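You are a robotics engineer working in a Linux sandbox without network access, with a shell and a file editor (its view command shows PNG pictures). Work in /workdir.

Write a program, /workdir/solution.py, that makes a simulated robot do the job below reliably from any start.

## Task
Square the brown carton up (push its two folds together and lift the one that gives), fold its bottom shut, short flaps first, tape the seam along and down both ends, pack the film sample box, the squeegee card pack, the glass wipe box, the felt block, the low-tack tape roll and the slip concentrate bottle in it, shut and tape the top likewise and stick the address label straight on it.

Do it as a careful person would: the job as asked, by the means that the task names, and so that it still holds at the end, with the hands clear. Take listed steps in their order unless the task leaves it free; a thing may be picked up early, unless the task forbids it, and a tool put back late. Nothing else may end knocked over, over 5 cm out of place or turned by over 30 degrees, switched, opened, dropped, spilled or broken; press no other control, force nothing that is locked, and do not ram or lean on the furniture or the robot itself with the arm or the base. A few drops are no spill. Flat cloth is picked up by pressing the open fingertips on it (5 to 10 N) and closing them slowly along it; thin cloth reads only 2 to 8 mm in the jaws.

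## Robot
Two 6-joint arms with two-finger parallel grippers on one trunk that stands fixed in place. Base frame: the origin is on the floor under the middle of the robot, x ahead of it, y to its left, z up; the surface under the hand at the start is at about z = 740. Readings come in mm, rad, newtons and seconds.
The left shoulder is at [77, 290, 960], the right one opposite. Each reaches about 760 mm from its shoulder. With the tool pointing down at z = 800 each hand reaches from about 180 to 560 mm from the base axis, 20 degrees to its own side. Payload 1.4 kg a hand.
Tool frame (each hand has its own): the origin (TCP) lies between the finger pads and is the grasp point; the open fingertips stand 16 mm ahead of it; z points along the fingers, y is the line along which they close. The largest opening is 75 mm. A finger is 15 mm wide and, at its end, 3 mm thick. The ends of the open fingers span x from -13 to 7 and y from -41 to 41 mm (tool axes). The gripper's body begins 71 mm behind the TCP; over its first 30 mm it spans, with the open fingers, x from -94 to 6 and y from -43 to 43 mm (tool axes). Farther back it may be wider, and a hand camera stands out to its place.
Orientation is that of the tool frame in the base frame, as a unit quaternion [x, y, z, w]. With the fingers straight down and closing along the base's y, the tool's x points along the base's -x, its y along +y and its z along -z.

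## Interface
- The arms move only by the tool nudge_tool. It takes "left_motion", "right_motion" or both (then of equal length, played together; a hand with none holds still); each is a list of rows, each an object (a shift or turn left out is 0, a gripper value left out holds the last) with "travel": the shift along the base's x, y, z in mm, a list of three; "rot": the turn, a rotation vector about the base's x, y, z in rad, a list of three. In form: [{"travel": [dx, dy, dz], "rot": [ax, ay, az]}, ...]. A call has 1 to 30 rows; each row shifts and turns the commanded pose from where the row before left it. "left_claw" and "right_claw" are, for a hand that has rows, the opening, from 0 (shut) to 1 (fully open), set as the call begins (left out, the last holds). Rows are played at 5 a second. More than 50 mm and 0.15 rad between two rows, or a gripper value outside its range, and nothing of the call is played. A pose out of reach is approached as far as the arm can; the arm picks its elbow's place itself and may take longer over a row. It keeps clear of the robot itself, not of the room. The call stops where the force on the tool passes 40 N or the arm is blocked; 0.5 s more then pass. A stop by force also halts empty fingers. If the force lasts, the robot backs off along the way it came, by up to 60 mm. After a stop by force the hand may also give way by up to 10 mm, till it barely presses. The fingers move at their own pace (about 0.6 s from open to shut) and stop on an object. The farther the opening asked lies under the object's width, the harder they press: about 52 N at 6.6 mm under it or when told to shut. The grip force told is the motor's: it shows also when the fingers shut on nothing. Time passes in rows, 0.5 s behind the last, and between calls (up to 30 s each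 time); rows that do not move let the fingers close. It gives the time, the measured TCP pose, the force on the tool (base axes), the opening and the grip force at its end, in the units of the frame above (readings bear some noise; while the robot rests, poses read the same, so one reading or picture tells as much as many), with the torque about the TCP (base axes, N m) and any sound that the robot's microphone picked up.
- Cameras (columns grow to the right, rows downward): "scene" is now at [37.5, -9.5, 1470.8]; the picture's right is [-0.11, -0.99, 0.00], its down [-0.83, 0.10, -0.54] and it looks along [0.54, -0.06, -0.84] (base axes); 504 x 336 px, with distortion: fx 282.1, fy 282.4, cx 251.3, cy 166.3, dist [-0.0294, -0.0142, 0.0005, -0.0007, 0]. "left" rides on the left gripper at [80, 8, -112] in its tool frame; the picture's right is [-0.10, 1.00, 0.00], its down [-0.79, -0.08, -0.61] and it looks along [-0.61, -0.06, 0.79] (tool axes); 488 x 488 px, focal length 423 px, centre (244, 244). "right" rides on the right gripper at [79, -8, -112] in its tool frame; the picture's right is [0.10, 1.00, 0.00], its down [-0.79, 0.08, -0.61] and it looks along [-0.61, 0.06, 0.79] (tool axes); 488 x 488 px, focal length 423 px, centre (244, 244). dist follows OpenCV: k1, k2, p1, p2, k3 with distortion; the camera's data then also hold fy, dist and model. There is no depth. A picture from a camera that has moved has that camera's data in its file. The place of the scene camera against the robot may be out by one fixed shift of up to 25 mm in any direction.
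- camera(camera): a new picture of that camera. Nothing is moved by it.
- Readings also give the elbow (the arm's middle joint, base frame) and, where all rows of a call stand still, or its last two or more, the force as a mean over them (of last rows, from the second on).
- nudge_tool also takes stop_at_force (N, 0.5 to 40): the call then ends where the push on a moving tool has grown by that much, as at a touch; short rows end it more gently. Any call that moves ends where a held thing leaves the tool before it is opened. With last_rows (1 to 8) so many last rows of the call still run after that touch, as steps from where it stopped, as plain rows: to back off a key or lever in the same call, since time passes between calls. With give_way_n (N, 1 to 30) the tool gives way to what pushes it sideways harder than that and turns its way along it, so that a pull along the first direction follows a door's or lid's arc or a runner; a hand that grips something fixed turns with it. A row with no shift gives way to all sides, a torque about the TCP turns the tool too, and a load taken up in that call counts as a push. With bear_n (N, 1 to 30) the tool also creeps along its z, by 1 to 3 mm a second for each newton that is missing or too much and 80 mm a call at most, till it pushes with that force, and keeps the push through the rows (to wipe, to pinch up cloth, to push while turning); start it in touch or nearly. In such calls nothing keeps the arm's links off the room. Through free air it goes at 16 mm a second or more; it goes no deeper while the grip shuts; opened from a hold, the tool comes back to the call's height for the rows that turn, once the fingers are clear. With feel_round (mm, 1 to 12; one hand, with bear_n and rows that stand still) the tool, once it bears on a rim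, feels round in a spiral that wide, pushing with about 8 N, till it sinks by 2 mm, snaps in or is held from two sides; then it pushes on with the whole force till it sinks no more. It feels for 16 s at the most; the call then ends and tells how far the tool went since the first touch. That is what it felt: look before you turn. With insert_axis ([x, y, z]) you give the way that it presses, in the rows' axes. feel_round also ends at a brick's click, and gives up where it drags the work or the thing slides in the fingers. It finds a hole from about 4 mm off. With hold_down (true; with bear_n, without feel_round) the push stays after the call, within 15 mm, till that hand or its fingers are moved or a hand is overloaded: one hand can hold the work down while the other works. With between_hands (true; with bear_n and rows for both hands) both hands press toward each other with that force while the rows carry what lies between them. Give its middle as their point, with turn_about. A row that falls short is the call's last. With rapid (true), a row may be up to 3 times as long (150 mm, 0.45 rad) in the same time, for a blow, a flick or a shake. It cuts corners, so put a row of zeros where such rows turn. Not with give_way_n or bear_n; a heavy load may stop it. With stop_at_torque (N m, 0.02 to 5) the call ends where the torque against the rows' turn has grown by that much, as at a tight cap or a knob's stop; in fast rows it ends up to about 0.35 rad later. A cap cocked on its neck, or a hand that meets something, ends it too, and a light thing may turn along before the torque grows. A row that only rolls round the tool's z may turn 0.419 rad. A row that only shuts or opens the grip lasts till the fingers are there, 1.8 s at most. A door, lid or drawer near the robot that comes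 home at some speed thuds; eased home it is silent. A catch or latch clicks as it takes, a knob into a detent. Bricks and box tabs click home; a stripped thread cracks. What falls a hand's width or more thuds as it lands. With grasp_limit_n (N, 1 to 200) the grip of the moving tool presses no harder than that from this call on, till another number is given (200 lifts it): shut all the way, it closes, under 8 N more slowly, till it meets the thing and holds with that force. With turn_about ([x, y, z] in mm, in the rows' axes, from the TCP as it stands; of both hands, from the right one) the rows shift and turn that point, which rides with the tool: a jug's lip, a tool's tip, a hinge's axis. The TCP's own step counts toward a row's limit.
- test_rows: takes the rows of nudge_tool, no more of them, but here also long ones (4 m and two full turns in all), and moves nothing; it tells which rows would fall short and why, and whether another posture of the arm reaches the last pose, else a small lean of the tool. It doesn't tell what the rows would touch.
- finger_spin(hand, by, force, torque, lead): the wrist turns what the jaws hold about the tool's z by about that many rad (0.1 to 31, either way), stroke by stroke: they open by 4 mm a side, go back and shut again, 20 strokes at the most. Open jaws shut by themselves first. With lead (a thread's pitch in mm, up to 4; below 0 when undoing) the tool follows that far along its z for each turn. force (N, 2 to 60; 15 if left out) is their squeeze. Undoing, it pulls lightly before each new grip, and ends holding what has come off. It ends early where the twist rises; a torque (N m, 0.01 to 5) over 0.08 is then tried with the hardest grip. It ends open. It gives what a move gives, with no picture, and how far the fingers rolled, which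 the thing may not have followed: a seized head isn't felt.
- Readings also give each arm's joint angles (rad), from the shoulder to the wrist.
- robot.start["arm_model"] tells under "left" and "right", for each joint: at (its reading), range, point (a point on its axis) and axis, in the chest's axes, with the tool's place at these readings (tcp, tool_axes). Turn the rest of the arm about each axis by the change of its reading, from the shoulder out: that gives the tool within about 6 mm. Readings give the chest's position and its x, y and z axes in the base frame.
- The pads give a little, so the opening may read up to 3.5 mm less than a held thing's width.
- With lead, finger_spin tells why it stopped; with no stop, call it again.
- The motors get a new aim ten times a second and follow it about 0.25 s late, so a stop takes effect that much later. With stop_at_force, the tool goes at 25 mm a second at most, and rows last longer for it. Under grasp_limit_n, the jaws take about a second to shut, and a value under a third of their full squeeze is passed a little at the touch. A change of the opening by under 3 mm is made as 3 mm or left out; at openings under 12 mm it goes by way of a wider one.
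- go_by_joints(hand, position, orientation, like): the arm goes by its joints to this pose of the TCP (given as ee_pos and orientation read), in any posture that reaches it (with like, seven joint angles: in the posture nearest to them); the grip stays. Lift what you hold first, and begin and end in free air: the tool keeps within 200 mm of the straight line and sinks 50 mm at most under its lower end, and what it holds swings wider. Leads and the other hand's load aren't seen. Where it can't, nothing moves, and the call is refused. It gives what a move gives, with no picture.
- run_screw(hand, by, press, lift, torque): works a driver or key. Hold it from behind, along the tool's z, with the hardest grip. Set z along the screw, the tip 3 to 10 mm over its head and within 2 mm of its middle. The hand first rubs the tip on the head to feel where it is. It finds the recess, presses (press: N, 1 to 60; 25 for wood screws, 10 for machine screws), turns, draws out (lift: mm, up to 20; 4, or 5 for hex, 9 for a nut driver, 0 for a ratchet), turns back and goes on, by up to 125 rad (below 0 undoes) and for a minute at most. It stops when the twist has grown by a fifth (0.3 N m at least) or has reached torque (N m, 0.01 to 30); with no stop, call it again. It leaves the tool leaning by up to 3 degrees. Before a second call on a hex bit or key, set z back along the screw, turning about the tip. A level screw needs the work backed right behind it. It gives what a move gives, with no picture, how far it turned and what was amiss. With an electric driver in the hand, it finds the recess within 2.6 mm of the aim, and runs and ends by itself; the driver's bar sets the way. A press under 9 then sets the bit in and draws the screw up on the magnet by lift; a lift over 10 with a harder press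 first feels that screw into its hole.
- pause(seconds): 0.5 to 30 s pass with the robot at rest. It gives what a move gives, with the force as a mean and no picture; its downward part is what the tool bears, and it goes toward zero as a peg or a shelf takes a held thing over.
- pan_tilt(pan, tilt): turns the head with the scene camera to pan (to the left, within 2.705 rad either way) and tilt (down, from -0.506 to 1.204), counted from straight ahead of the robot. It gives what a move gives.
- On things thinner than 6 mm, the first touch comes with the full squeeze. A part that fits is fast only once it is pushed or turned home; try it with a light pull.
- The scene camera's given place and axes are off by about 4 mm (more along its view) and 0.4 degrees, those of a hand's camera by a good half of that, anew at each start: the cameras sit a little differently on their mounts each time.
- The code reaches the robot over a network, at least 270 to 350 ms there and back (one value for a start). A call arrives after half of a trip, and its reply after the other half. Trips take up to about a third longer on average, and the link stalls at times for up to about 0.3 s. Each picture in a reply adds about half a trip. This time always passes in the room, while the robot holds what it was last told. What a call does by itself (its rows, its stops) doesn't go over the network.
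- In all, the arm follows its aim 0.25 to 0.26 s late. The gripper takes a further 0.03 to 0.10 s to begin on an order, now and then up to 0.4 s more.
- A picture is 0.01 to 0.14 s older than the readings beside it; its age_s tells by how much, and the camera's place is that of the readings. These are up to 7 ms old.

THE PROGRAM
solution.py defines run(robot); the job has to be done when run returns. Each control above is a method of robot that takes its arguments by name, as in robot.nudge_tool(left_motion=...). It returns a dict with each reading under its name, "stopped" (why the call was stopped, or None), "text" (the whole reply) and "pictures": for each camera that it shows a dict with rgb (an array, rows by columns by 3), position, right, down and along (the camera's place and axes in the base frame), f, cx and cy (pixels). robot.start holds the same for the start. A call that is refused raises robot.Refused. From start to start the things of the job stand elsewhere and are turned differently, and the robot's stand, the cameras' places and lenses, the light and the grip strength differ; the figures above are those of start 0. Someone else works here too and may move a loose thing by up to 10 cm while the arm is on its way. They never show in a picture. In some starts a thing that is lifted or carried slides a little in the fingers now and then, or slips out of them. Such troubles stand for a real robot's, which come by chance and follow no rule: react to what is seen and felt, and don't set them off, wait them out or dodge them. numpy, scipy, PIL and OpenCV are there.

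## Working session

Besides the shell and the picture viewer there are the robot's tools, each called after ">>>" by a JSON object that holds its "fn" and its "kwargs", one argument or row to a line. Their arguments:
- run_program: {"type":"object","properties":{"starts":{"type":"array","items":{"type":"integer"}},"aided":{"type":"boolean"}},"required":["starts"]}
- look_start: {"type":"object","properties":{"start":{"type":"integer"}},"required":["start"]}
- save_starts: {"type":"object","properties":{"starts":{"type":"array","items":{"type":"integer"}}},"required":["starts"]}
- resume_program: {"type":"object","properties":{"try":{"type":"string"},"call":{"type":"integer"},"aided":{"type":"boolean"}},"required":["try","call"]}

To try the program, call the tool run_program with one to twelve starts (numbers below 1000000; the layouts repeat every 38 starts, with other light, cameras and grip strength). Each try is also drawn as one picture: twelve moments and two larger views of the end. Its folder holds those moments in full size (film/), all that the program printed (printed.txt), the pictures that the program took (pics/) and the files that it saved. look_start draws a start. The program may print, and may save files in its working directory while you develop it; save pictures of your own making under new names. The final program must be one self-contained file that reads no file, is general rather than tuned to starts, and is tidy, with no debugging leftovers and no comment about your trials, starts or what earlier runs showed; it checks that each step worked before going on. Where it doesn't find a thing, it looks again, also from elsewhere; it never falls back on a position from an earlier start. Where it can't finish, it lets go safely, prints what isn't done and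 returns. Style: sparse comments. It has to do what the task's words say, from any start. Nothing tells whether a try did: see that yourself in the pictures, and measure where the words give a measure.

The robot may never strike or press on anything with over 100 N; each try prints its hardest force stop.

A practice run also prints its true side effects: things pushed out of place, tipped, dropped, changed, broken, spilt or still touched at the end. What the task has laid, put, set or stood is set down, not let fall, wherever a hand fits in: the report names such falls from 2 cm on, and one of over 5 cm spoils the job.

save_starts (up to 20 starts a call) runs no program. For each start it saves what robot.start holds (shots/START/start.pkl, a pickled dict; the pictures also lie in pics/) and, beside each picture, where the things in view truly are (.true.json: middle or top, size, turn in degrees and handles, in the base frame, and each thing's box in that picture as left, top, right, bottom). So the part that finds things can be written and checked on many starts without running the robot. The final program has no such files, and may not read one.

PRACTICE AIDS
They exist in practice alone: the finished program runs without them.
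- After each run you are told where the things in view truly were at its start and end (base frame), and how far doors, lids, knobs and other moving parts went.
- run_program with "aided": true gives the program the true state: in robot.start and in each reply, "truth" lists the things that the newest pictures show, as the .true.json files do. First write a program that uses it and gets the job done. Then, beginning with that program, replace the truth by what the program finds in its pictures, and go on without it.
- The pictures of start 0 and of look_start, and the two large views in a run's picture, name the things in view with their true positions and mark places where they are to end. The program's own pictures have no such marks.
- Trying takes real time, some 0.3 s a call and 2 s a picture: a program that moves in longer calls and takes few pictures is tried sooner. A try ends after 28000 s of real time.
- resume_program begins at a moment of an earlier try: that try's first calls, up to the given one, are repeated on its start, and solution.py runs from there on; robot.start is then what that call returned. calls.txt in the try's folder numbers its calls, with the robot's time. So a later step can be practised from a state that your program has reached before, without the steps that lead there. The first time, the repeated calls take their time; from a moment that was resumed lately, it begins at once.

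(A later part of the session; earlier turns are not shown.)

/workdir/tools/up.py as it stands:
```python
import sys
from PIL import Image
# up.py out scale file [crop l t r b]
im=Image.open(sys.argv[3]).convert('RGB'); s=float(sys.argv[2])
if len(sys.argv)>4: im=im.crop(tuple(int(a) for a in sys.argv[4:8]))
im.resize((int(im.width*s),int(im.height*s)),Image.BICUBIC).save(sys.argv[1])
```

```bash
cd /workdir; python3 - <<'E'
import json,pickle,numpy as np
names=set()
for s in range(38):
    T={}
    for c in ['scene','right','left']:
        for t in json.load(open(f'shots/{s}/pics/000_{c}.true.json'))['things']:
            T[t['name']]=t; names.add(t['name'])
    st=pickle.load(open(f'shots/{s}/start.pkl','rb'))
    c=T.get('brown carton'); l=T.get('address label'); g=[v for k,v in T.items() if 'gun' in k or 'dispens' in k]
    i=T.get('brown carton inside')
    print(s,c and (c['centre'],c['yaw']),'lab',l and (l['centre'],l['yaw']),'in',i and (i['top'],i['yaw']),[(x['name'],x.get('centre'),x.get('yaw')) for x in g],'L',np.round(st['left_ee_pos']),'R',np.round(st['right_ee_pos']), st['head pan, tilt'])
print(names)
E
```

```text
0 ([445.0, -115.0, 742.0], -90.0) lab ([630.0, -435.0, 815.0], -90.0) in ([400.0, -115.0, 818.0], -90.0) [] L [303. 140. 974.] R [ 310. -135.  979.] [-0.113, 0.998]
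1 ([495.0, 35.0, 742.0], -90.0) lab None in ([450.0, 35.0, 818.0], -90.0) [] L [ 309.  246. 1032.] R [268. -38. 975.] [0.171, 0.93]
2 ([445.0, -15.0, 742.0], -90.0) lab None in ([400.0, -15.0, 818.0], -90.0) [] L [330. 219. 974.] R [264. -71. 974.] [0.002, 1.004]
3 None lab ([784.0, -308.0, 815.0], -99.0) in ([449.0, 1.0, 818.0], -96.0) [] L [230. 501. 973.] R [270. -34. 975.] [-0.08, 0.801]
4 None lab ([630.0, -385.0, 815.0], -90.0) in ([446.0, -83.0, 818.0], -112.0) [] L [260. 468. 974.] R [ 305. -132.  975.] [-0.148, 1.033]
5 ([345.0, -65.0, 742.0], -90.0) lab ([530.0, -385.0, 815.0], -90.0) in ([300.0, -65.0, 818.0], -90.0) [] L [250. 480. 974.] R [ 314. -114.  975.] [-0.108, 1.059]
6 ([381.0, -24.0, 742.0], -109.0) lab ([545.0, -377.0, 815.0], -93.0) in ([339.0, -9.0, 818.0], -109.0) [] L [330. 220. 974.] R [264. -65. 975.] [0.063, 1.084]
7 ([345.0, -115.0, 742.0], -90.0) lab ([530.0, -435.0, 815.0], -90.0) in ([300.0, -115.0, 818.0], -90.0) [] L [ 265.   61. 1005.] R [ 332. -213.  975.] [-0.188, 1.084]
8 ([370.0, -112.0, 742.0], -72.0) lab ([637.0, -379.0, 815.0], -86.0) in ([328.0, -126.0, 818.0], -72.0) [] L [307. 136. 975.] R [ 310. -121.  974.] [0.108, 1.093]
9 ([389.0, 17.0, 742.0], -87.0) lab None in ([345.0, 15.0, 818.0], -87.0) [] L [342. 196. 975.] R [272. -38. 974.] [0.216, 0.979]
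10 ([433.0, 1.0, 742.0], -74.0) lab ([560.0, -321.0, 815.0], -99.0) in ([390.0, -11.0, 818.0], -74.0) [] L [338. 205. 974.] R [270. -41. 975.] [0.023, 1.045]
11 ([411.0, -43.0, 742.0], -84.0) lab ([610.0, -419.0, 815.0], -88.0) in ([366.0, -48.0, 818.0], -84.0) [] L [ 251.  480. 1014.] R [ 310. -123.  975.] [0.072, 1.052]
12 ([328.0, -28.0, 742.0], -77.0) lab None in ([285.0, -37.0, 818.0], -77.0) [] L [322. 222. 974.] R [268. -43. 976.] [0.108, 1.079]
13 ([395.0, -4.0, 742.0], -56.0) lab None in ([358.0, -29.0, 818.0], -56.0) [] L [295. 161. 974.] R [264. -73. 974.] [0.14, 1.047]
14 ([389.0, -88.0, 742.0], -114.0) lab ([589.0, -400.0, 815.0], -104.0) in ([348.0, -70.0, 818.0], -114.0) [] L [316. 114. 975.] R [ 301. -146.  975.] [-0.082, 1.07]
15 ([445.0, 35.0, 742.0], -90.0) lab None in ([400.0, 35.0, 818.0], -90.0) [] L [326. 224. 974.] R [ 269.  -54. 1010.] [0.255, 0.881]
16 ([474.0, -123.0, 742.0], -81.0) lab None in ([430.0, -131.0, 818.0], -81.0) [] L [272. 451. 973.] R [ 311. -133.  979.] [-0.12, 0.733]
17 ([482.0, 128.0, 742.0], -68.0) lab ([735.0, -216.0, 815.0], -108.0) in ([440.0, 111.0, 818.0], -68.0) [] L [191. 524. 975.] R [270. -22. 974.] [0.061, 0.939]
18 ([433.0, 12.0, 742.0], -114.0) lab ([563.0, -246.0, 815.0], -93.0) in ([392.0, 30.0, 818.0], -114.0) [] L [344. 242. 974.] R [269. -35. 975.] [0.335, 1.091]
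19 ([423.0, 87.0, 742.0], -80.0) lab None in ([379.0, 80.0, 818.0], -80.0) [] L [271. 288. 974.] R [271. -14. 975.] [0.298, 0.993]
20 ([395.0, -65.0, 742.0], -90.0) lab ([580.0, -385.0, 815.0], -90.0) in ([350.0, -65.0, 818.0], -90.0) [] L [ 256.   99. 1015.] R [ 294. -156.  974.] [-0.099, 1.073]
21 None lab ([580.0, -385.0, 815.0], -90.0) in ([490.0, -111.0, 818.0], -168.0) [] L [313. 113. 977.] R [ 294. -158.  976.] [-0.082, 1.058]
22 ([495.0, -115.0, 742.0], -90.0) lab ([680.0, -435.0, 815.0], -90.0) in ([450.0, -115.0, 818.0], -90.0) [] L [273. 450. 972.] R [ 294. -160.  975.] [-0.096, 1.073]
23 ([395.0, 85.0, 742.0], -90.0) lab ([580.0, -235.0, 815.0], -90.0) in ([350.0, 85.0, 818.0], -90.0) [] L [ 307.  248. 1026.] R [269. -39. 996.] [0.3, 1.005]
24 ([378.0, 29.0, 742.0], -77.0) lab None in ([335.0, 19.0, 818.0], -77.0) [] L [315. 241. 974.] R [268. -44. 974.] [0.152, 1.035]
25 ([504.0, 52.0, 742.0], -105.0) lab None in ([461.0, 63.0, 818.0], -105.0) [('red tape gun', [495.0, -318.0, 769.0], -1.0)] L [ 329.  279. 1028.] R [ 265.  -68. 1018.] [0.319, 0.951]
26 ([406.0, 73.0, 742.0], -61.0) lab None in ([367.0, 52.0, 818.0], -61.0) [] L [292. 263. 974.] R [272. -10. 975.] [0.304, 0.869]
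27 ([478.0, -54.0, 742.0], -112.0) lab None in ([437.0, -37.0, 818.0], -112.0) [] L [310. 118. 975.] R [ 314. -113.  975.] [0.105, 0.993]
28 ([332.0, 47.0, 742.0], -93.0) lab None in ([288.0, 49.0, 818.0], -93.0) [] L [299. 261. 974.] R [270. -32. 975.] [0.023, 1.068]
29 ([404.0, -102.0, 742.0], -98.0) lab None in ([359.0, -96.0, 818.0], -98.0) [] L [266. 458. 974.] R [ 313. -118.  974.] [-0.117, 0.864]
30 ([510.0, -124.0, 742.0], -96.0) lab None in ([466.0, -119.0, 818.0], -96.0) [] L [265. 457. 994.] R [ 316. -108.  976.] [0.059, 0.986]
31 ([383.0, -14.0, 742.0], -98.0) lab None in ([339.0, -8.0, 818.0], -98.0) [] L [ 279.  181. 1003.] R [270. -49. 974.] [0.105, 1.058]
32 ([400.0, -12.0, 742.0], -115.0) lab None in ([360.0, 7.0, 818.0], -115.0) [('red tape gun', [402.0, -442.0, 769.0], 9.0)] L [317. 234. 974.] R [264. -75. 974.] [0.192, 1.023]
33 ([409.0, 53.0, 742.0], -7.0) lab None in ([403.0, 9.0, 818.0], -7.0) [] L [345. 288. 976.] R [271. -35. 976.] [0.075, 1.007]
34 ([452.0, -58.0, 742.0], -95.0) lab None in ([407.0, -54.0, 818.0], -95.0) [] L [259. 466. 974.] R [ 317. -101.  975.] [0.01, 0.967]
35 ([412.0, -3.0, 742.0], -92.0) lab ([580.0, -335.0, 815.0], -90.0) in ([367.0, -1.0, 818.0], -92.0) [] L [ 299.  162. 1027.] R [265. -71. 975.] [-0.01, 1.066]
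36 ([445.0, 85.0, 742.0], -90.0) lab None in ([400.0, 85.0, 818.0], -90.0) [] L [322. 292. 974.] R [272.  -3. 975.] [0.141, 1.0]
37 ([437.0, -87.0, 742.0], -119.0) lab None in ([398.0, -66.0, 818.0], -119.0) [] L [296. 158. 974.] R [ 313. -118.  975.] [-0.079, 1.014]
{'glass wipe box', 'brown carton back top flap', 'brown carton back bottom flap', 'brown carton', 'film sample box', 'brown carton front top flap', 'brown carton right bottom flap', 'slip concentrate bottle', 'brown carton left bottom flap', 'brown carton left wall', 'brown carton front bottom flap', 'brown carton back wall', 'squeegee card pack', 'brown carton left top flap', 'brown carton inside', 'felt block', 'red tape gun', 'address label', 'brown carton right top flap', 'low-tack tape roll'}
```

>>> {"fn": "look_start", "kwargs": {
  "start": 4
}}

```text
time_s: 0.0
left_ee_pos: [260.1, 467.6, 973.8]
left_orientation: [-0.002, 1.0, 0.007, -0.002]
left_contact_force: [0.2, 0.3, 0.1]
left_ft_torque: [0.03, 0.01, -0.01]
left_width: 74.9
left_grasp_force: 0.0
left_joint angles: [-0.593, 0.087, 0.0, 1.759, 1.29, 1.585, -0.592]
left_elbow: [96.1, 323.9, 1223.1]
right_ee_pos: [305.4, -131.9, 975.4]
right_orientation: [-0.003, 1.0, 0.003, -0.001]
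right_contact_force: [0.4, -0.2, -0.3]
right_ft_torque: [0.0, -0.05, -0.01]
right_width: 74.9
right_grasp_force: 0.0
right_joint angles: [0.524, 0.237, 0.0, 1.578, 1.326, 1.564, 0.518]
right_elbow: [131.1, -259.1, 1217.2]
chest position: [0.1, -0.1, 959.9]
chest axes: [[1.0, 0.0004, 0.0], [-0.0004, 1.0, 0.0], [0.0, 0.0, 1.0]]
head pan, tilt: [-0.148, 1.033]
pictures: runs/003_start4/pics/000_scene.png, runs/003_start4/pics/000_right.png, runs/003_start4/pics/000_left.png
```

```bash
cd /workdir; python3 - <<'E'
from PIL import Image
W=Image.new('RGB',(504*3,336*4))
for k,i in enumerate([13,17,21,25,26,32,33,37,3,16,19,27]):
    W.paste(Image.open(f'/workdir/shots/{i}/pics/000_scene.png'),((k%3)*504,(k//3)*336))
W.save('/workdir/v/b.png')
import json
for s in (25,32,21,33):
  for c in ['scene','right','left']:
    for t in json.load(open(f'shots/{s}/pics/000_{c}.true.json'))['things']:
        if 'gun' in t['name'] or (s==21 and c=='scene' and 'carton' in t['name']): print(s,c,t)
E
python3 tools/up.py v/a.png 4 shots/5/pics/000_scene.png 150 0 504 260
```

```text
25 scene {'name': 'red tape gun', 'centre': [495.0, -318.0, 769.0], 'size': [307.0, 125.0, 58.0], 'yaw': -1.0, 'tilt': 0, 'foot_top_z': [740.0, 798.0], 'handles': [[401.0, -333.0, 769.0]], 'box': [399, 172, 445, 268]}
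25 right {'name': 'red tape gun', 'centre': [495.0, -318.0, 769.0], 'size': [307.0, 125.0, 58.0], 'yaw': -1.0, 'tilt': 0, 'foot_top_z': [740.0, 798.0], 'handles': [[401.0, -333.0, 769.0]], 'box': [0, 217, 38, 281]}
25 left {'name': 'red tape gun', 'centre': [495.0, -318.0, 769.0], 'size': [307.0, 125.0, 58.0], 'yaw': -1.0, 'tilt': 0, 'foot_top_z': [740.0, 798.0], 'handles': [[401.0, -333.0, 769.0]]}
32 scene {'name': 'red tape gun', 'centre': [402.0, -442.0, 769.0], 'size': [307.0, 125.0, 58.0], 'yaw': 9.0, 'tilt': 0, 'foot_top_z': [740.0, 798.0], 'handles': [[312.0, -473.0, 769.0]], 'box': [392, 181, 452, 266]}
32 right {'name': 'red tape gun', 'centre': [402.0, -442.0, 769.0], 'size': [307.0, 125.0, 58.0], 'yaw': 9.0, 'tilt': 0, 'foot_top_z': [740.0, 798.0], 'handles': [[312.0, -473.0, 769.0]]}
32 left {'name': 'red tape gun', 'centre': [402.0, -442.0, 769.0], 'size': [307.0, 125.0, 58.0], 'yaw': 9.0, 'tilt': 0, 'foot_top_z': [740.0, 798.0], 'handles': [[312.0, -473.0, 769.0]]}
21 scene {'name': 'brown carton inside', 'top': [490.0, -111.0, 818.0], 'size': [208.0, 138.0], 'yaw': -168.0}
21 scene {'name': 'brown carton back wall', 'centre': [353.0, -186.0, 751.0], 'moves': 'turns', 'axis': [-0.21, 0.98, 0.0], 'pivot': [245.0, -210.0, 749.0], 'now': 178.0, 'shut_open': [90.0, 0.0], 'box': [271, 151, 337, 232]}
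21 scene {'name': 'brown carton back bottom flap', 'centre': [334.0, -99.0, 751.0], 'handles': [[293.0, -78.0, 751.0]], 'moves': 'turns', 'axis': [-0.98, -0.21, 0.0], 'pivot': [342.0, -137.0, 751.0], 'now': 0.0, 'shut_open': [90.0, 0.0], 'box': [247, 161, 299, 239]}
21 scene {'name': 'brown carton right bottom flap', 'centre': [300.0, -111.0, 744.0], 'handles': [[317.0, -77.0, 744.0]], 'moves': 'turns', 'axis': [0.98, 0.21, -0.03], 'pivot': [308.0, -148.0, 744.0], 'now': -0.0, 'shut_open': [90.0, 0.0]}
21 scene {'name': 'brown carton right top flap', 'centre': [337.0, -277.0, 744.0], 'handles': [[343.0, -306.0, 744.0]], 'moves': 'turns', 'axis': [-0.98, -0.21, 0.03], 'pivot': [328.0, -239.0, 744.0], 'now': -0.0, 'shut_open': [90.0, 0.0]}
21 scene {'name': 'brown carton back top flap', 'centre': [372.0, -273.0, 751.0], 'handles': [[378.0, -302.0, 751.0]], 'moves': 'turns', 'axis': [0.98, 0.21, 0.0], 'pivot': [364.0, -236.0, 751.0], 'now': 0.0, 'shut_open': [90.0, 0.0], 'box': [305, 148, 362, 219]}
21 scene {'name': 'brown carton front bottom flap', 'centre': [480.0, -67.0, 742.0], 'handles': [[509.0, -31.0, 742.0]], 'moves': 'turns', 'axis': [0.98, 0.21, 0.0], 'pivot': [488.0, -105.0, 742.0], 'now': 0.0, 'shut_open': [90.0, 0.0], 'box': [234, 129, 271, 188]}
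21 scene {'name': 'brown carton left wall', 'centre': [533.0, -147.0, 748.0], 'moves': 'turns', 'axis': [-0.21, 0.98, 0.0], 'pivot': [460.0, -163.0, 749.0], 'now': 2.0, 'shut_open': [90.0, 0.0], 'box': [257, 117, 303, 159]}
21 scene {'name': 'brown carton left bottom flap', 'centre': [515.0, -64.0, 748.0], 'handles': [[486.0, -40.0, 749.0]], 'moves': 'turns', 'axis': [-0.98, -0.21, 0.03], 'pivot': [524.0, -101.0, 748.0], 'now': 0.0, 'shut_open': [90.0, 0.0], 'box': [235, 123, 273, 166]}
```

View /workdir/v/b.png

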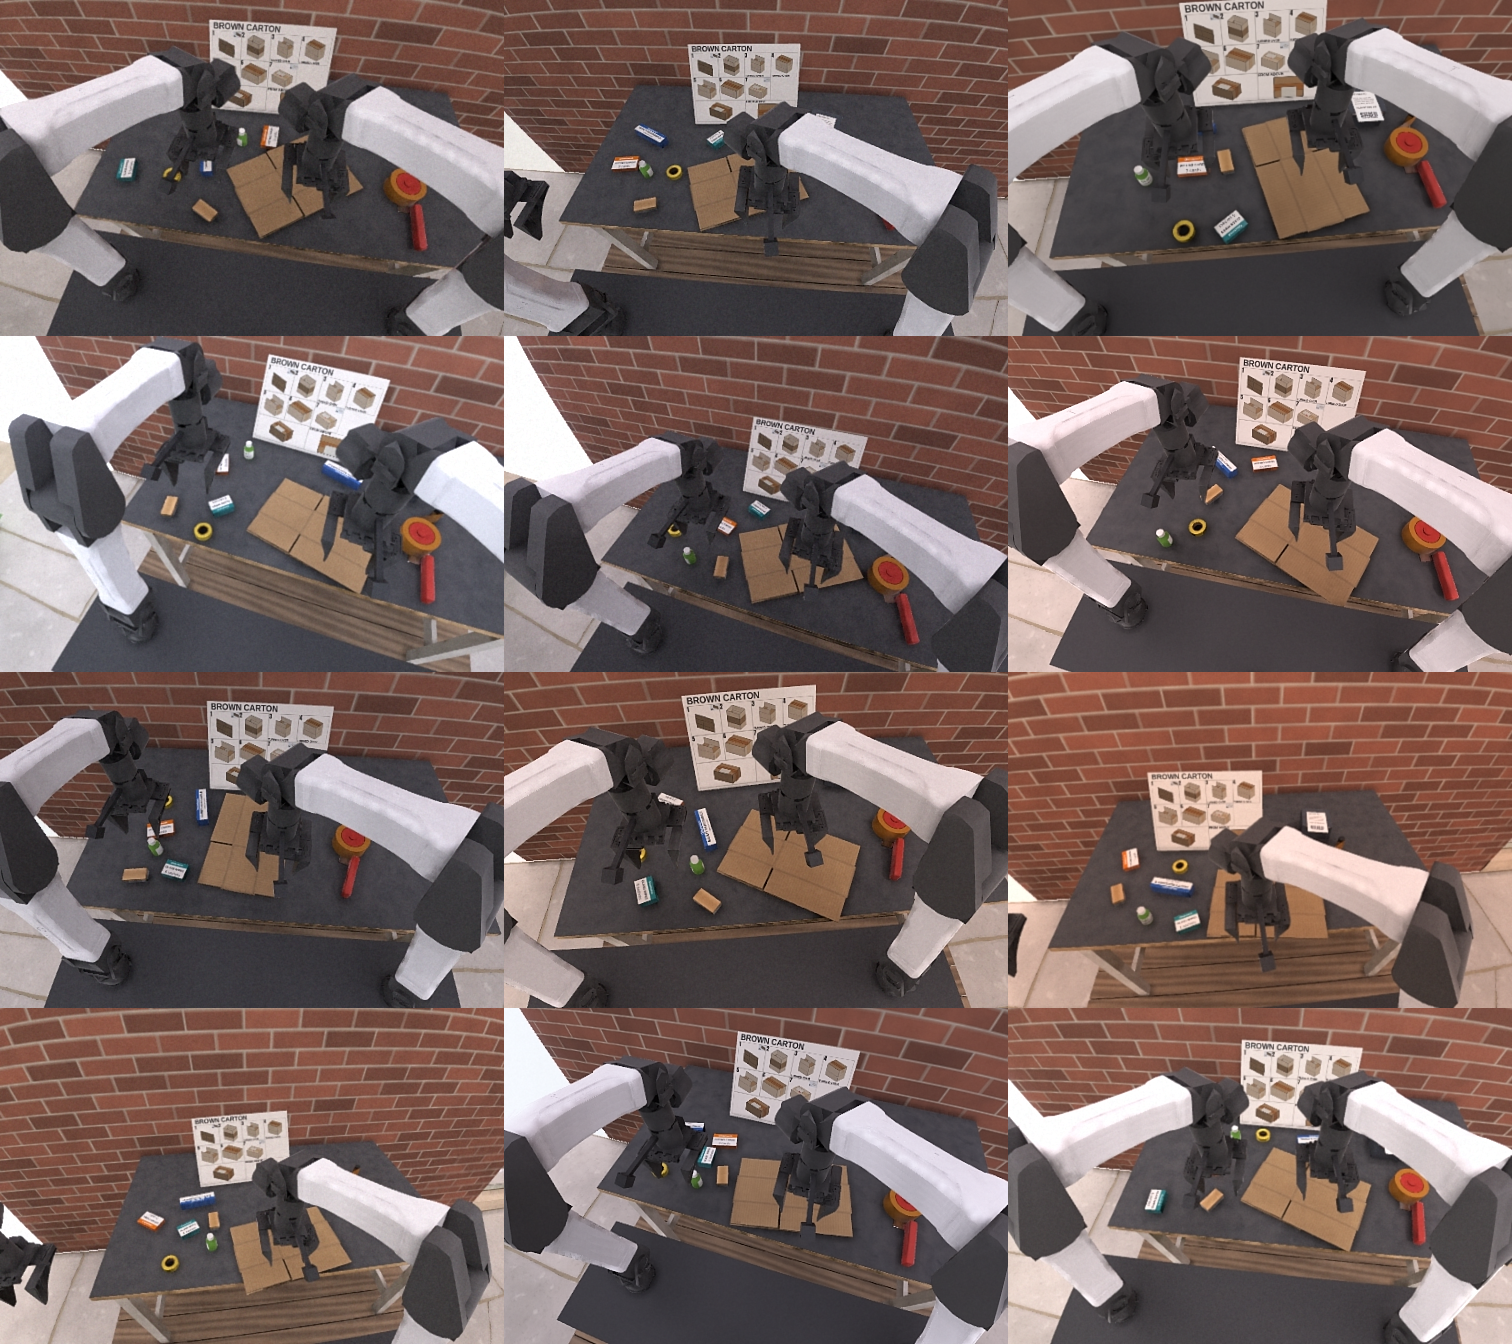

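View /workdir/v/a.png

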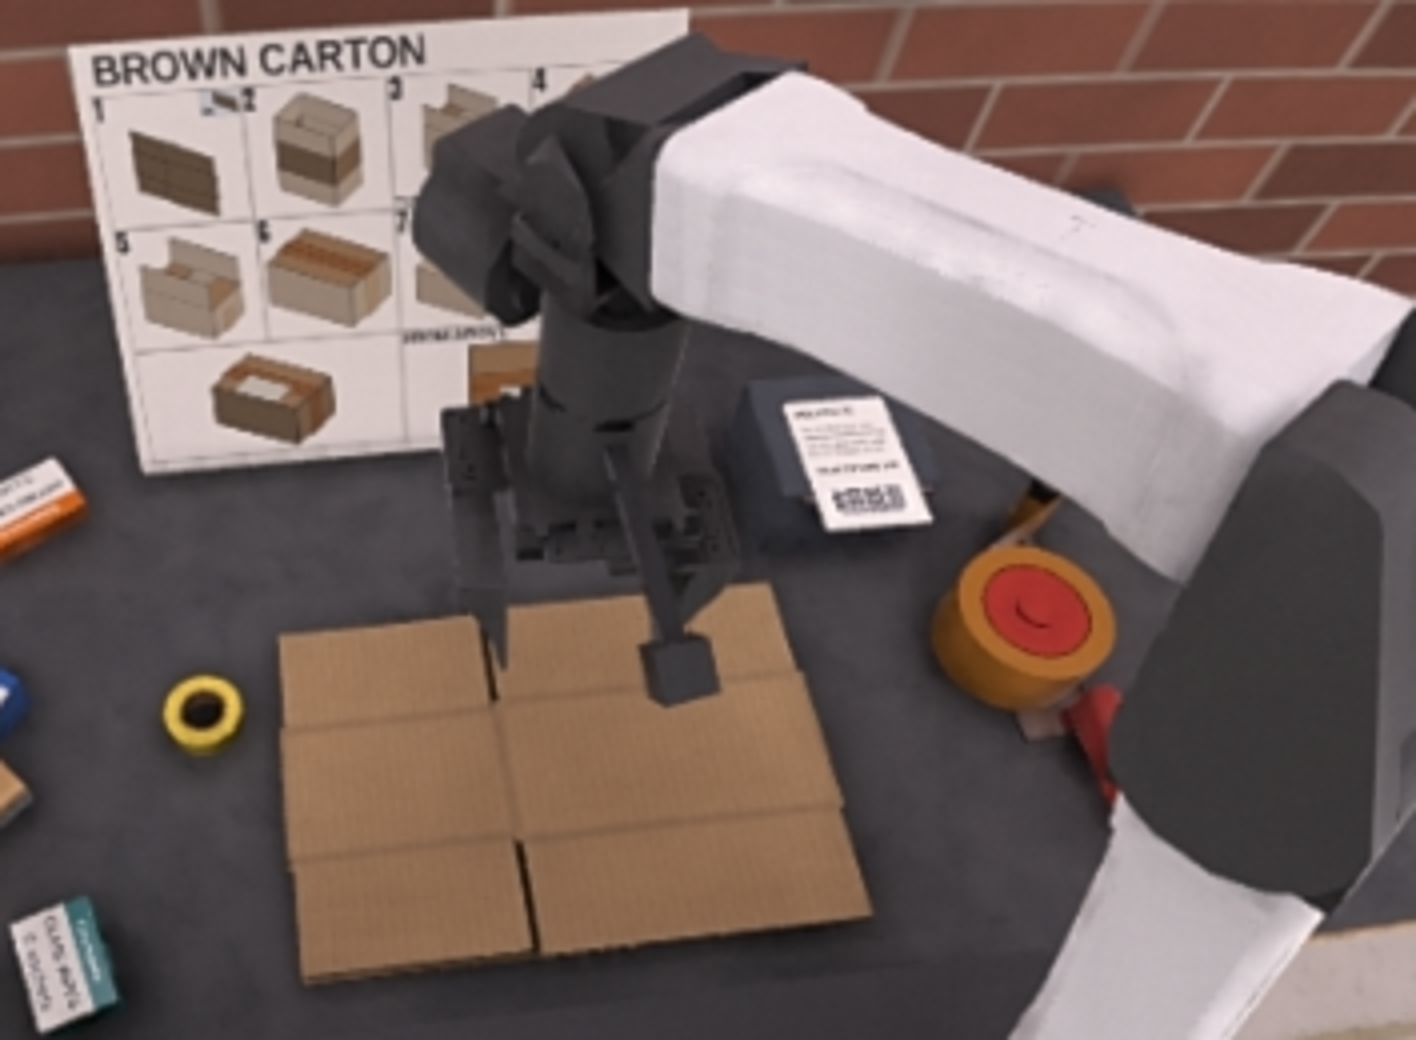

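```bash
cd /workdir; mkdir -p src
cat > src/base0.py <<'E'
import math, time, sys, os, json
import numpy as np
import cv2
from scipy.spatial.transform import Rotation as Rot

def A(*a): return np.array(a, float)
def unit(v): v=np.asarray(v,float); return v/np.linalg.norm(v)
def frame(z, y):
    z=unit(z); y=unit(np.asarray(y,float)-z*np.dot(y,z)); return np.column_stack([np.cross(y,z),y,z])
class Bot:
    def __init__(s, robot):
        s.r=robot; s.last=robot.start
        s.cmd={h:[A(*s.last[h+'_ee_pos']),Rot.from_quat(s.last[h+'_orientation']).as_matrix()] for h in('left','right')}
    def pos(s,h): return A(*s.last[h+'_ee_pos'])
    def rot(s,h): return Rot.from_quat(s.last[h+'_orientation']).as_matrix()
    def go(s, step=40, **kw):
        tg={h:kw.pop(h) for h in('left','right') if h in kw}
        n=1; D={}
        for h,(p,R) in tg.items():
            d=p-s.cmd[h][0]; w=Rot.from_matrix(R@s.cmd[h][1].T).as_rotvec()
            D[h]=(d,w); n=max(n,math.ceil(np.linalg.norm(d)/step),math.ceil(np.linalg.norm(w)/0.14))
        k=0
        while k<n:
            m=min(30,n-k); k+=m
            a={h+'_motion':[{'travel':(d/n).tolist(),'rot':(w/n).tolist()}]*m for h,(d,w) in D.items()}
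            s.last=s.r.nudge_tool(**a,**kw)
        for h,(p,R) in tg.items():
            s.cmd[h]=[p,R]
            print(h,'cmd',p.round(1),'err',(s.pos(h)-p).round(1),'rot',np.degrees(Rot.from_matrix(s.rot(h)@R.T).as_rotvec()).round(1),'F',s.last[h+'_contact_force'],'q',s.last[h+'_joint angles'],s.last['stopped'])
E
cat src/base0.py > solution.py; cat >> solution.py <<'E'
def run(robot):
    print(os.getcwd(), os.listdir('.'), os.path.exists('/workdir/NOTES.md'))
    b=Bot(robot)
    print(robot.start.keys())
    D=frame([0,0,-1],[0,1,0])
    b.go(left=(A(250,420,1000),D),right=(A(250,-420,1000),D))
    print(b.last['text']); print(b.last.keys(), b.last.get('pictures',{}).keys())
    r=robot.camera(camera='scene'); print(r['text'], r.keys())
    for t in r['truth']['things'] if isinstance(r['truth'],dict) else r['truth']: print(t)
    # poster
    b.go(left=(A(480,80,960),frame([0.7,-0.1,-0.7],[0,1,0])))
    robot.camera(camera='left')
    b.go(left=(A(560,0,950),frame([0.7,-0.1,-0.7],[0,1,0])))
    robot.camera(camera='left')
    b.go(left=(A(560,-100,900),frame([0.7,-0.1,-0.7],[0,1,0])))
    robot.camera(camera='left')
    b.go(left=(A(400,200,1000),D))
    # gun
    b.go(right=(A(330,-480,930),frame([-0.5,0,-0.86],[0,1,0])))
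    robot.camera(camera='right')
    b.go(right=(A(380,-480,880),frame([-0.3,0,-0.95],[0,1,0])))
    robot.camera(camera='right')
    b.go(right=(A(480,-420,900),D))
    r=robot.camera(camera='right')
    for t in r['truth']['things'] if isinstance(r['truth'],dict) else r['truth']: print(t)
    b.go(right=(A(400,-330,860),frame([0,-0.4,-0.9],[1,0,0])))
    robot.camera(camera='right')
E
```

```text
(no output)
```

>>> {"fn": "run_program", "kwargs": {
  "starts": [5],
  "aided": true
}}

```text
start 5: the program ran to its end; ended at 23 s after 17 calls; force stops 0; side effects: none; picture: runs/004_start5/film.png
truly, at the start (base frame, mm): brown carton middle [345.0, -65.0, 742.0], turned -90.0 degrees; film sample box middle [461.0, 288.0, 758.0], turned -123.0 degrees; brown carton inside top [300.0, -65.0, 818.0], turned -90.0 degrees; squeegee card pack middle [600.0, 233.0, 749.0], turned 119.0 degrees; glass wipe box middle [242.0, 185.0, 754.0], turned -163.0 degrees; felt block middle [354.0, 253.0, 752.0], turned 131.0 degrees; low-tack tape roll middle [409.0, 97.0, 749.0], turned 161.0 degrees; slip concentrate bottle middle [243.0, 292.0, 775.0], turned -102.0 degrees; address label middle [530.0, -385.0, 815.0], turned -90.0 degrees; brown carton left wall middle [345.0, -30.0, 748.0], turned to 2.0 degrees (shut 90.0, open 0.0); brown carton back wall middle [345.0, -215.0, 751.0], turned to 178.0 degrees (shut 90.0, open 0.0); brown carton front bottom flap middle [256.0, -65.0, 742.0], turned to 0.0 degrees (shut 90.0, open 0.0); brown carton left bottom flap middle [260.0, -30.0, 748.0], turned to 0.0 degrees (shut 90.0, open 0.0); brown carton back bottom flap middle [256.0, -215.0, 751.0], turned to 0.0 degrees (shut 90.0,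 open 0.0); brown carton front top flap middle [434.0, -65.0, 742.0], turned to 0.0 degrees (shut 90.0, open 0.0); brown carton left top flap middle [430.0, -30.0, 748.0], turned to 0.0 degrees (shut 90.0, open 0.0)
truly, at the end (base frame, mm): film sample box middle [461.0, 288.0, 758.0], turned -123.0 degrees; brown carton inside top [300.0, -65.0, 818.0], turned -90.0 degrees; squeegee card pack middle [600.0, 233.0, 749.0], turned 119.0 degrees; glass wipe box middle [242.0, 185.0, 754.0], turned -163.0 degrees; felt block middle [354.0, 253.0, 752.0], turned 131.0 degrees; low-tack tape roll middle [409.0, 97.0, 749.0], turned 161.0 degrees; slip concentrate bottle middle [243.0, 292.0, 775.0], turned -102.0 degrees; address label middle [530.0, -385.0, 815.0], turned -90.0 degrees; brown carton back wall middle [345.0, -215.0, 751.0], turned to 178.0 degrees (shut 90.0, open 0.0); brown carton back top flap middle [434.0, -215.0, 751.0], turned to 0.0 degrees (shut 90.0, open 0.0); brown carton back bottom flap middle [256.0, -215.0, 751.0], turned to 0.0 degrees (shut 90.0, open 0.0); red tape gun middle [369.0, -496.0, 769.0], turned 2.0 degrees; label feeder middle [556.0, -385.0, 777.0], turned -90.0 degrees; brown carton front top flap middle [434.0, -65.0, 742.0], turned to 0.0 degrees (shut 90.0, open 0.0); brown carton front bottom flap middle [256.0, -65.0, 742.0], turned to 0.0 degrees (shut 90.0, open 0.0); brown carton left wall middle [345.0, -30.0, 748.0], turned to 2.0 degrees (shut 90.0, open 0.0)
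truly, parts that move: brown carton left wall turns from 90 (shut) to 0 (open) degrees: 2 at the start, 2 to 2 on the way, 2 at the end; brown carton back wall turns from 90 (shut) to 0 (open) degrees: 178 at the start, 178 to 178 on the way, 178 at the end; brown carton front bottom flap turns from 90 (shut) to 0 (open) degrees: 0 at the start, 0 to 0 on the way, 0 at the end; brown carton left bottom flap turns from 90 (shut) to 0 (open) degrees: 0 at the start, 0 to 0 on the way, 0 at the end; brown carton back bottom flap turns from 90 (shut) to 0 (open) degrees: 0 at the start, 0 to 0 on the way, 0 at the end; brown carton front top flap turns from 90 (shut) to 0 (open) degrees: 0 at the start, 0 to 0 on the way, 0 at the end; brown carton left top flap turns from 90 (shut) to 0 (open) degrees: 0 at the start, 0 to 0 on the way, 0 at the end; brown carton back top flap turns from 90 (shut) to 0 (open) degrees: 0 at the start, 0 to 0 on the way, 0 at the end
ot_top_z': [740.0, 758.0]}
{'name': 'glass wipe box', 'centre': [242.0, 185.0, 754.0], 'size': [70.0, 48.0, 28.0], 'yaw': -163.0, 'tilt': 0, 'foot_top_z': [740.0, 768.0]}
{'name': 'felt block', 'centre': [354.0, 253.0, 752.0], 'size': [70.0, 36.0, 24.0], 'yaw': 131.0, 'tilt': 0, 'foot_top_z': [740.0, 764.0]}
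{'name': 'low-tack tape roll', 'centre': [409.0, 97.0, 749.0], 'size': [52.0, 52.0, 19.0], 'yaw': 161.0, 'tilt': 0, 'foot_top_z': [740.0, 759.0]}
{'name': 'slip concentrate bottle', 'centre': [243.0, 292.0, 775.0], 'size': [34.0, 34.0, 71.0], 'yaw': -102.0, 'tilt': 0, 'foot_top_z': [740.0, 811.0]}
{'name': 'address label', 'centre': [530.0, -385.0, 815.0], 'size': [76.0, 114.0, 0.0], 'yaw': -90.0, 'tilt': 0, 'foot_top_z': [814.0, 816.0]}
{'name': 'label feeder', 'centre': [556.0, -385.0, 777.0], 'size': [120.0, 118.0, 75.0], 'yaw': -90.0, 'tilt': 0, 'foot_top_z': [740.0, 815.0]}
{'name': 'red tape gun', 'centre': [369.0, -496.0, 769.0], 'size': [307.0, 125.0, 58.0], 'yaw': 2.0, 'tilt': 0, 'foot_top_z': [740.0, 798.0], 'handles': [[276.0, -516.0, 769.0]]}
{'name': 'brown carton right top flap', 'centre': [430.0, -250.0, 744.0], 'handles': [[460.0, -250.0, 744.0]], 'moves': 'turns', 'axis': [0.0, -1.0, 0.03], 'pivot': [392.0, -250.0, 744.0], 'now': -0.0, 'shut_open': [90.0, 0.0]}
{'name': 'brown carton back top flap', 'centre': [434.0, -215.0, 751.0], 'handles': [[464.0, -215.0, 751.0]], 'moves': 'turns', 'axis': [0.0, 1.0, 0.0], 'pivot': [396.0, -215.0, 751.0], 'now': 0.0, 'shut_open': [90.0, 0.0]}
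{'name': 'brown carton back wall', 'centre': [345.0, -215.0, 751.0], 'moves': 'turns', 'axis': [-1.0, 0.0, 0.0], 'pivot': [345.0, -325.0, 749.0], 'now': 178.0, 'shut_open': [90.0, 0.0]}
{'name': 'brown carton back bottom flap', 'centre': [256.0, -215.0, 751.0], 'handles': [[226.0, -250.0, 751.0]], 'moves': 'turns', 'axis': [0.0, -1.0, 0.0], 'pivot': [294.0, -215.0, 751.0], 'now': 0.0, 'shut_open': [90.0, 0.0]}
{'name': 'brown carton left top flap', 'centre': [430.0, -30.0, 748.0], 'handles': [[460.0, -30.0, 748.0]], 'moves': 'turns', 'axis': [0.0, 1.0, -0.03], 'pivot': [392.0, -30.0, 748.0], 'now': 0.0, 'shut_open': [90.0, 0.0]}
{'name': 'brown carton left wall', 'centre': [345.0, -30.0, 748.0], 'moves': 'turns', 'axis': [-1.0, 0.0, 0.0], 'pivot': [345.0, -105.0, 749.0], 'now': 2.0, 'shut_open': [90.0, 0.0]}
right cmd [ 400. -330.  860.] err [-30.1  21.1  26.2] rot [-10.5   0.   -0.3] F [-3.8, -2.9, 0.0] q [0.157, 0.258, 0.0, 1.932, 1.059, 2.164, 1.765] None
```

```bash
cd /workdir; ls -R runs/004_start5 | head -70; cat runs/004_start5/calls.txt; grep -v "^{'name" runs/004_start5/printed.txt | cut -c1-400
```

```text
runs/004_start5:
calls.txt
film
film.png
pics
printed.txt
solution.py

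runs/004_start5/film:
00_0s.png
01_0s.png
02_3s.png
03_3s.png
04_8s.png
05_8s.png
06_13s.png
07_13s.png
08_19s.png
09_19s.png
10_23s.png
11_23s.png

runs/004_start5/pics:
000_left.json
000_left.png
000_right.json
000_right.png
000_scene.json
000_scene.png
002_scene.json
002_scene.png
004_left.json
004_left.png
007_left.json
007_left.png
009_left.json
009_left.png
013_right.json
013_right.png
015_right.json
015_right.png
018_right.json
018_right.png
020_right.json
020_right.png
1 2.3 s nudge_tool
2 2.7 s camera
3 5.9 s nudge_tool
4 6.3 s camera
5 7.9 s nudge_tool
6 8.3 s camera
7 10.0 s nudge_tool
8 10.4 s camera
9 13.3 s nudge_tool
10 14.8 s nudge_tool
11 15.2 s camera
12 16.7 s nudge_tool
13 17.1 s camera
14 18.7 s nudge_tool
15 19.1 s camera
16 22.5 s nudge_tool
17 22.9 s camera
/workdir/runs/004_start5 ['.link', 'solution.py', 'printed.txt', 'pics'] True
dict_keys(['stopped', 'text', 'time_s', 'left_ee_pos', 'left_orientation', 'left_contact_force', 'left_ft_torque', 'left_width', 'left_grasp_force', 'left_joint angles', 'left_elbow', 'right_ee_pos', 'right_orientation', 'right_contact_force', 'right_ft_torque', 'right_width', 'right_grasp_force', 'right_joint angles', 'right_elbow', 'chest position', 'chest axes', 'head pan, tilt', 'truth', 'pict
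left cmd [ 250.  420. 1000.] err [ 2.5  2.7 -1.4] rot [ 0.5 -0.2 -0.3] F [1.9, 1.6, 1.5] q [-0.475, -0.026, 0.0, 1.777, 1.386, 1.574, -0.48] None
right cmd [ 250. -420. 1000.] err [-2.3 -1.1  1. ] rot [-0.7  0.   0.1] F [-2.9, 2.9, -2.7] q [-0.475, -0.042, 0.0, 1.785, 1.395, 1.581, -0.476] None
time_s: 2.3
left_ee_pos: [252.5, 422.7, 998.6]
left_orientation: [0.003, 1.0, 0.004, 0.002]
left_contact_force: [1.9, 1.6, 1.5]
left_ft_torque: [0.01, -0.04, -0.08]
left_width: 75.1
left_grasp_force: 0.0
left_joint angles: [-0.475, -0.026, 0.0, 1.777, 1.386, 1.574, -0.48]
left_elbow: [72.1, 306.1, 1224.1]
right_ee_pos: [247.7, -421.1, 1001.0]
right_orientation: [-0.001, 1.0, -0.006, 0.0]
right_contact_force: [-2.9, 2.9, -2.7]
right_ft_torque: [-0.12, -0.05, -0.08]
right_width: 75.1
right_grasp_force: 0.1
right_joint angles: [-0.475, -0.042, 0.0, 1.785, 1.395, 1.581, -0.476]
right_elbow: [68.0, -304.0, 1224.1]
left joints allow a turn about the tool's z of: [1.571, -2.793]
right joints allow a turn about the tool's z of: [2.793, -1.571]
chest position: [-0.0, 0.1, 959.9]
chest axes: [[1.0, 0.0, 0.0], [0.0, 1.0, 0.0], [0.0, 0.0, 1.0]]
head pan, tilt: [-0.108, 1.059]
dict_keys(['stopped', 'text', 'time_s', 'left_ee_pos', 'left_orientation', 'left_contact_force', 'left_ft_torque', 'left_width', 'left_grasp_force', 'left_joint angles', 'left_elbow', 'right_ee_pos', 'right_orientation', 'right_contact_force', 'right_ft_torque', 'right_width', 'right_grasp_force', 'right_joint angles', 'right_elbow', "left joints allow a turn about the tool's z of", "right joints 
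taken dict_keys(['stopped', 'text', 'taken', 'truth', 'pictures'])
left cmd [480.  80. 960.] err [-4.4  4.  -1.6] rot [ 0.4  0.7 -0.2] F [-0.8, 2.6, -0.5] q [0.543, 0.274, 0.0, 1.742, 0.393, 1.848, 0.387] None
left cmd [560.   0. 950.] err [-0.6  2.4  3.6] rot [ 0.1 -0.3 -0.3] F [-10.2, 7.3, -3.3] q [0.597, 0.735, 0.0, 1.077, 0.586, 1.887, 0.424] None
left cmd [ 560. -100.  900.] err [-1.5  3.6 -2.7] rot [ 0.6  0.4 -0.4] F [-0.6, 1.9, 0.1] q [0.744, 1.264, 0.0, 0.29, 0.902, 1.983, 0.543] None
left cmd [ 400.  200. 1000.] err [-2.6  0.2 -8.2] rot [0.8 1.3 0.1] F [-6.3, 0.7, -4.0] q [0.258, 0.524, 0.0, 1.119, 1.525, 1.578, 0.262] None
right cmd [ 330. -480.  930.] err [-31.2  21.3  25.9] rot [  0.3 -11.6  -0.1] F [-7.0, 1.4, -1.6] q [-0.447, 0.471, 0.0, 1.438, 1.527, 1.703, -0.426] None
right cmd [ 380. -480.  880.] err [-29.5  18.7  30.9] rot [ -0.8 -11.8   0.1] F [-1.7, 0.7, 1.2] q [-0.426, 0.489, 0.0, 1.511, 1.227, 1.625, -0.422] None
right cmd [ 480. -420.  900.] err [-33.8  19.5  27.1] rot [ -0.5 -10.8   0.2] F [-7.8, 1.5, -2.6] q [-0.244, 0.494, 0.0, 1.398, 1.063, 1.532, -0.244] None
right cmd [ 400. -330.  860.] err [-30.1  21.1  26.2] rot [-10.5   0.   -0.3] F [-3.8, -2.9, 0.0] q [0.157, 0.258, 0.0, 1.932, 1.059, 2.164, 1.765] None
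```

View /workdir/runs/004_start5/film.png

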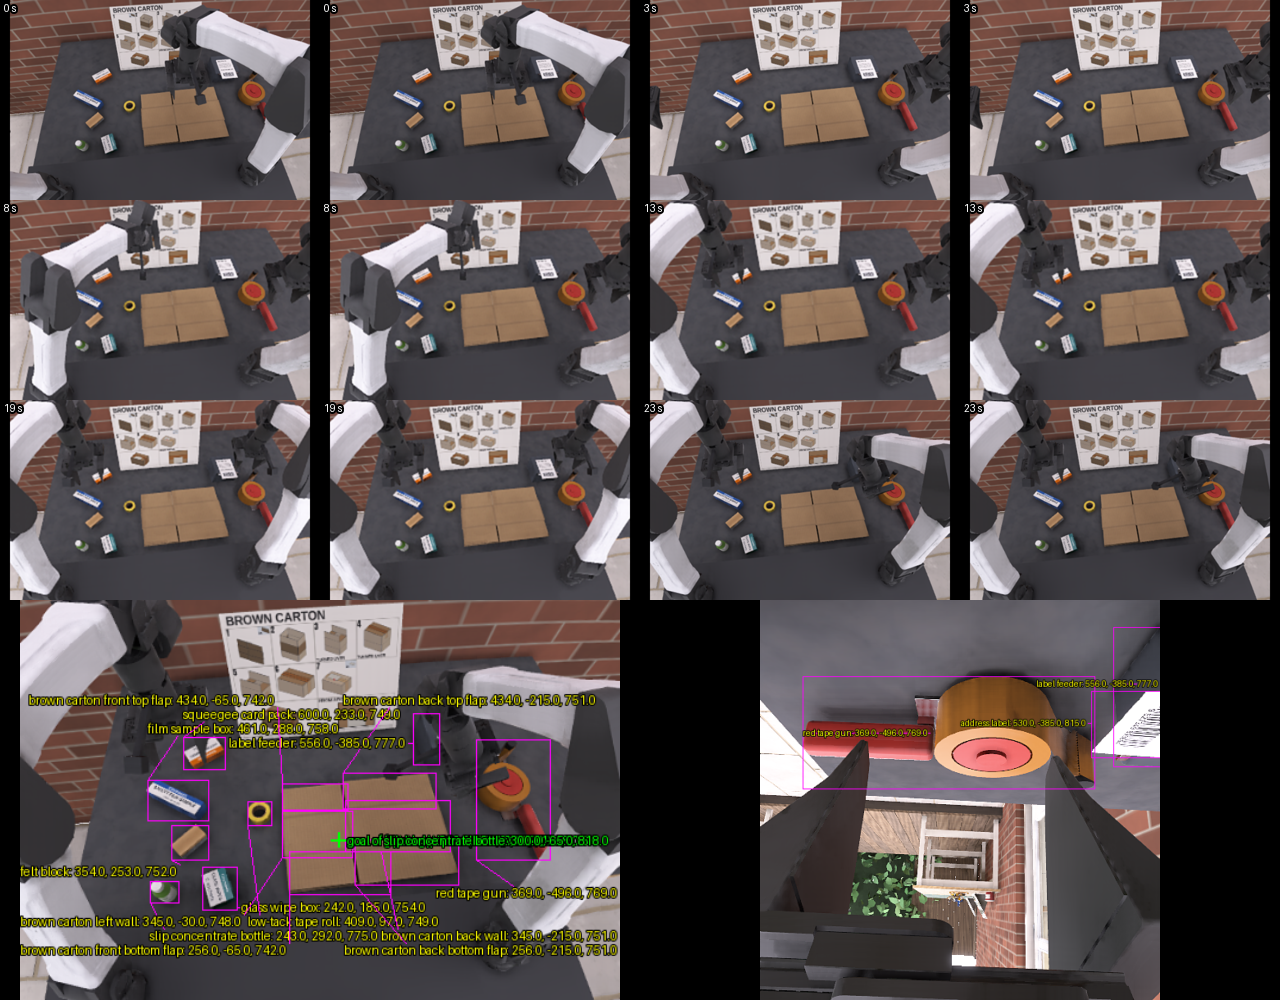

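```bash
cd /workdir; cat > tools/mont.py <<'E'
import sys
from PIL import Image, ImageDraw
# mont.py out scale cols files...   (file may end in :r to rotate 180)
out=sys.argv[1]; s=float(sys.argv[2]); cols=int(sys.argv[3]); ims=[]
for f in sys.argv[4:]:
    r=f.endswith(':r'); f=f[:-2] if r else f
    im=Image.open(f).convert('RGB')
    if r: im=im.rotate(180)
    im=im.resize((int(im.width*s),int(im.height*s)),Image.BICUBIC)
    ImageDraw.Draw(im).text((3,3),f.split('/')[-1][:-4],fill=(255,255,0)); ims.append(im)
w=max(i.width for i in ims); h=max(i.height for i in ims)
W=Image.new('RGB',(w*cols,h*((len(ims)+cols-1)//cols)))
for k,i in enumerate(ims): W.paste(i,((k%cols)*w,(k//cols)*h))
W.save(out)
E
P=runs/004_start5/pics; python3 tools/mont.py v/a.png 1.5 2 $P/004_left.png:r $P/007_left.png:r $P/009_left.png:r $P/013_right.png:r;  python3 tools/mont.py v/b.png 1.5 2 $P/015_right.png:r $P/018_right.png:r $P/020_right.png:r $P/002_scene.png
```

```text
(no output)
```

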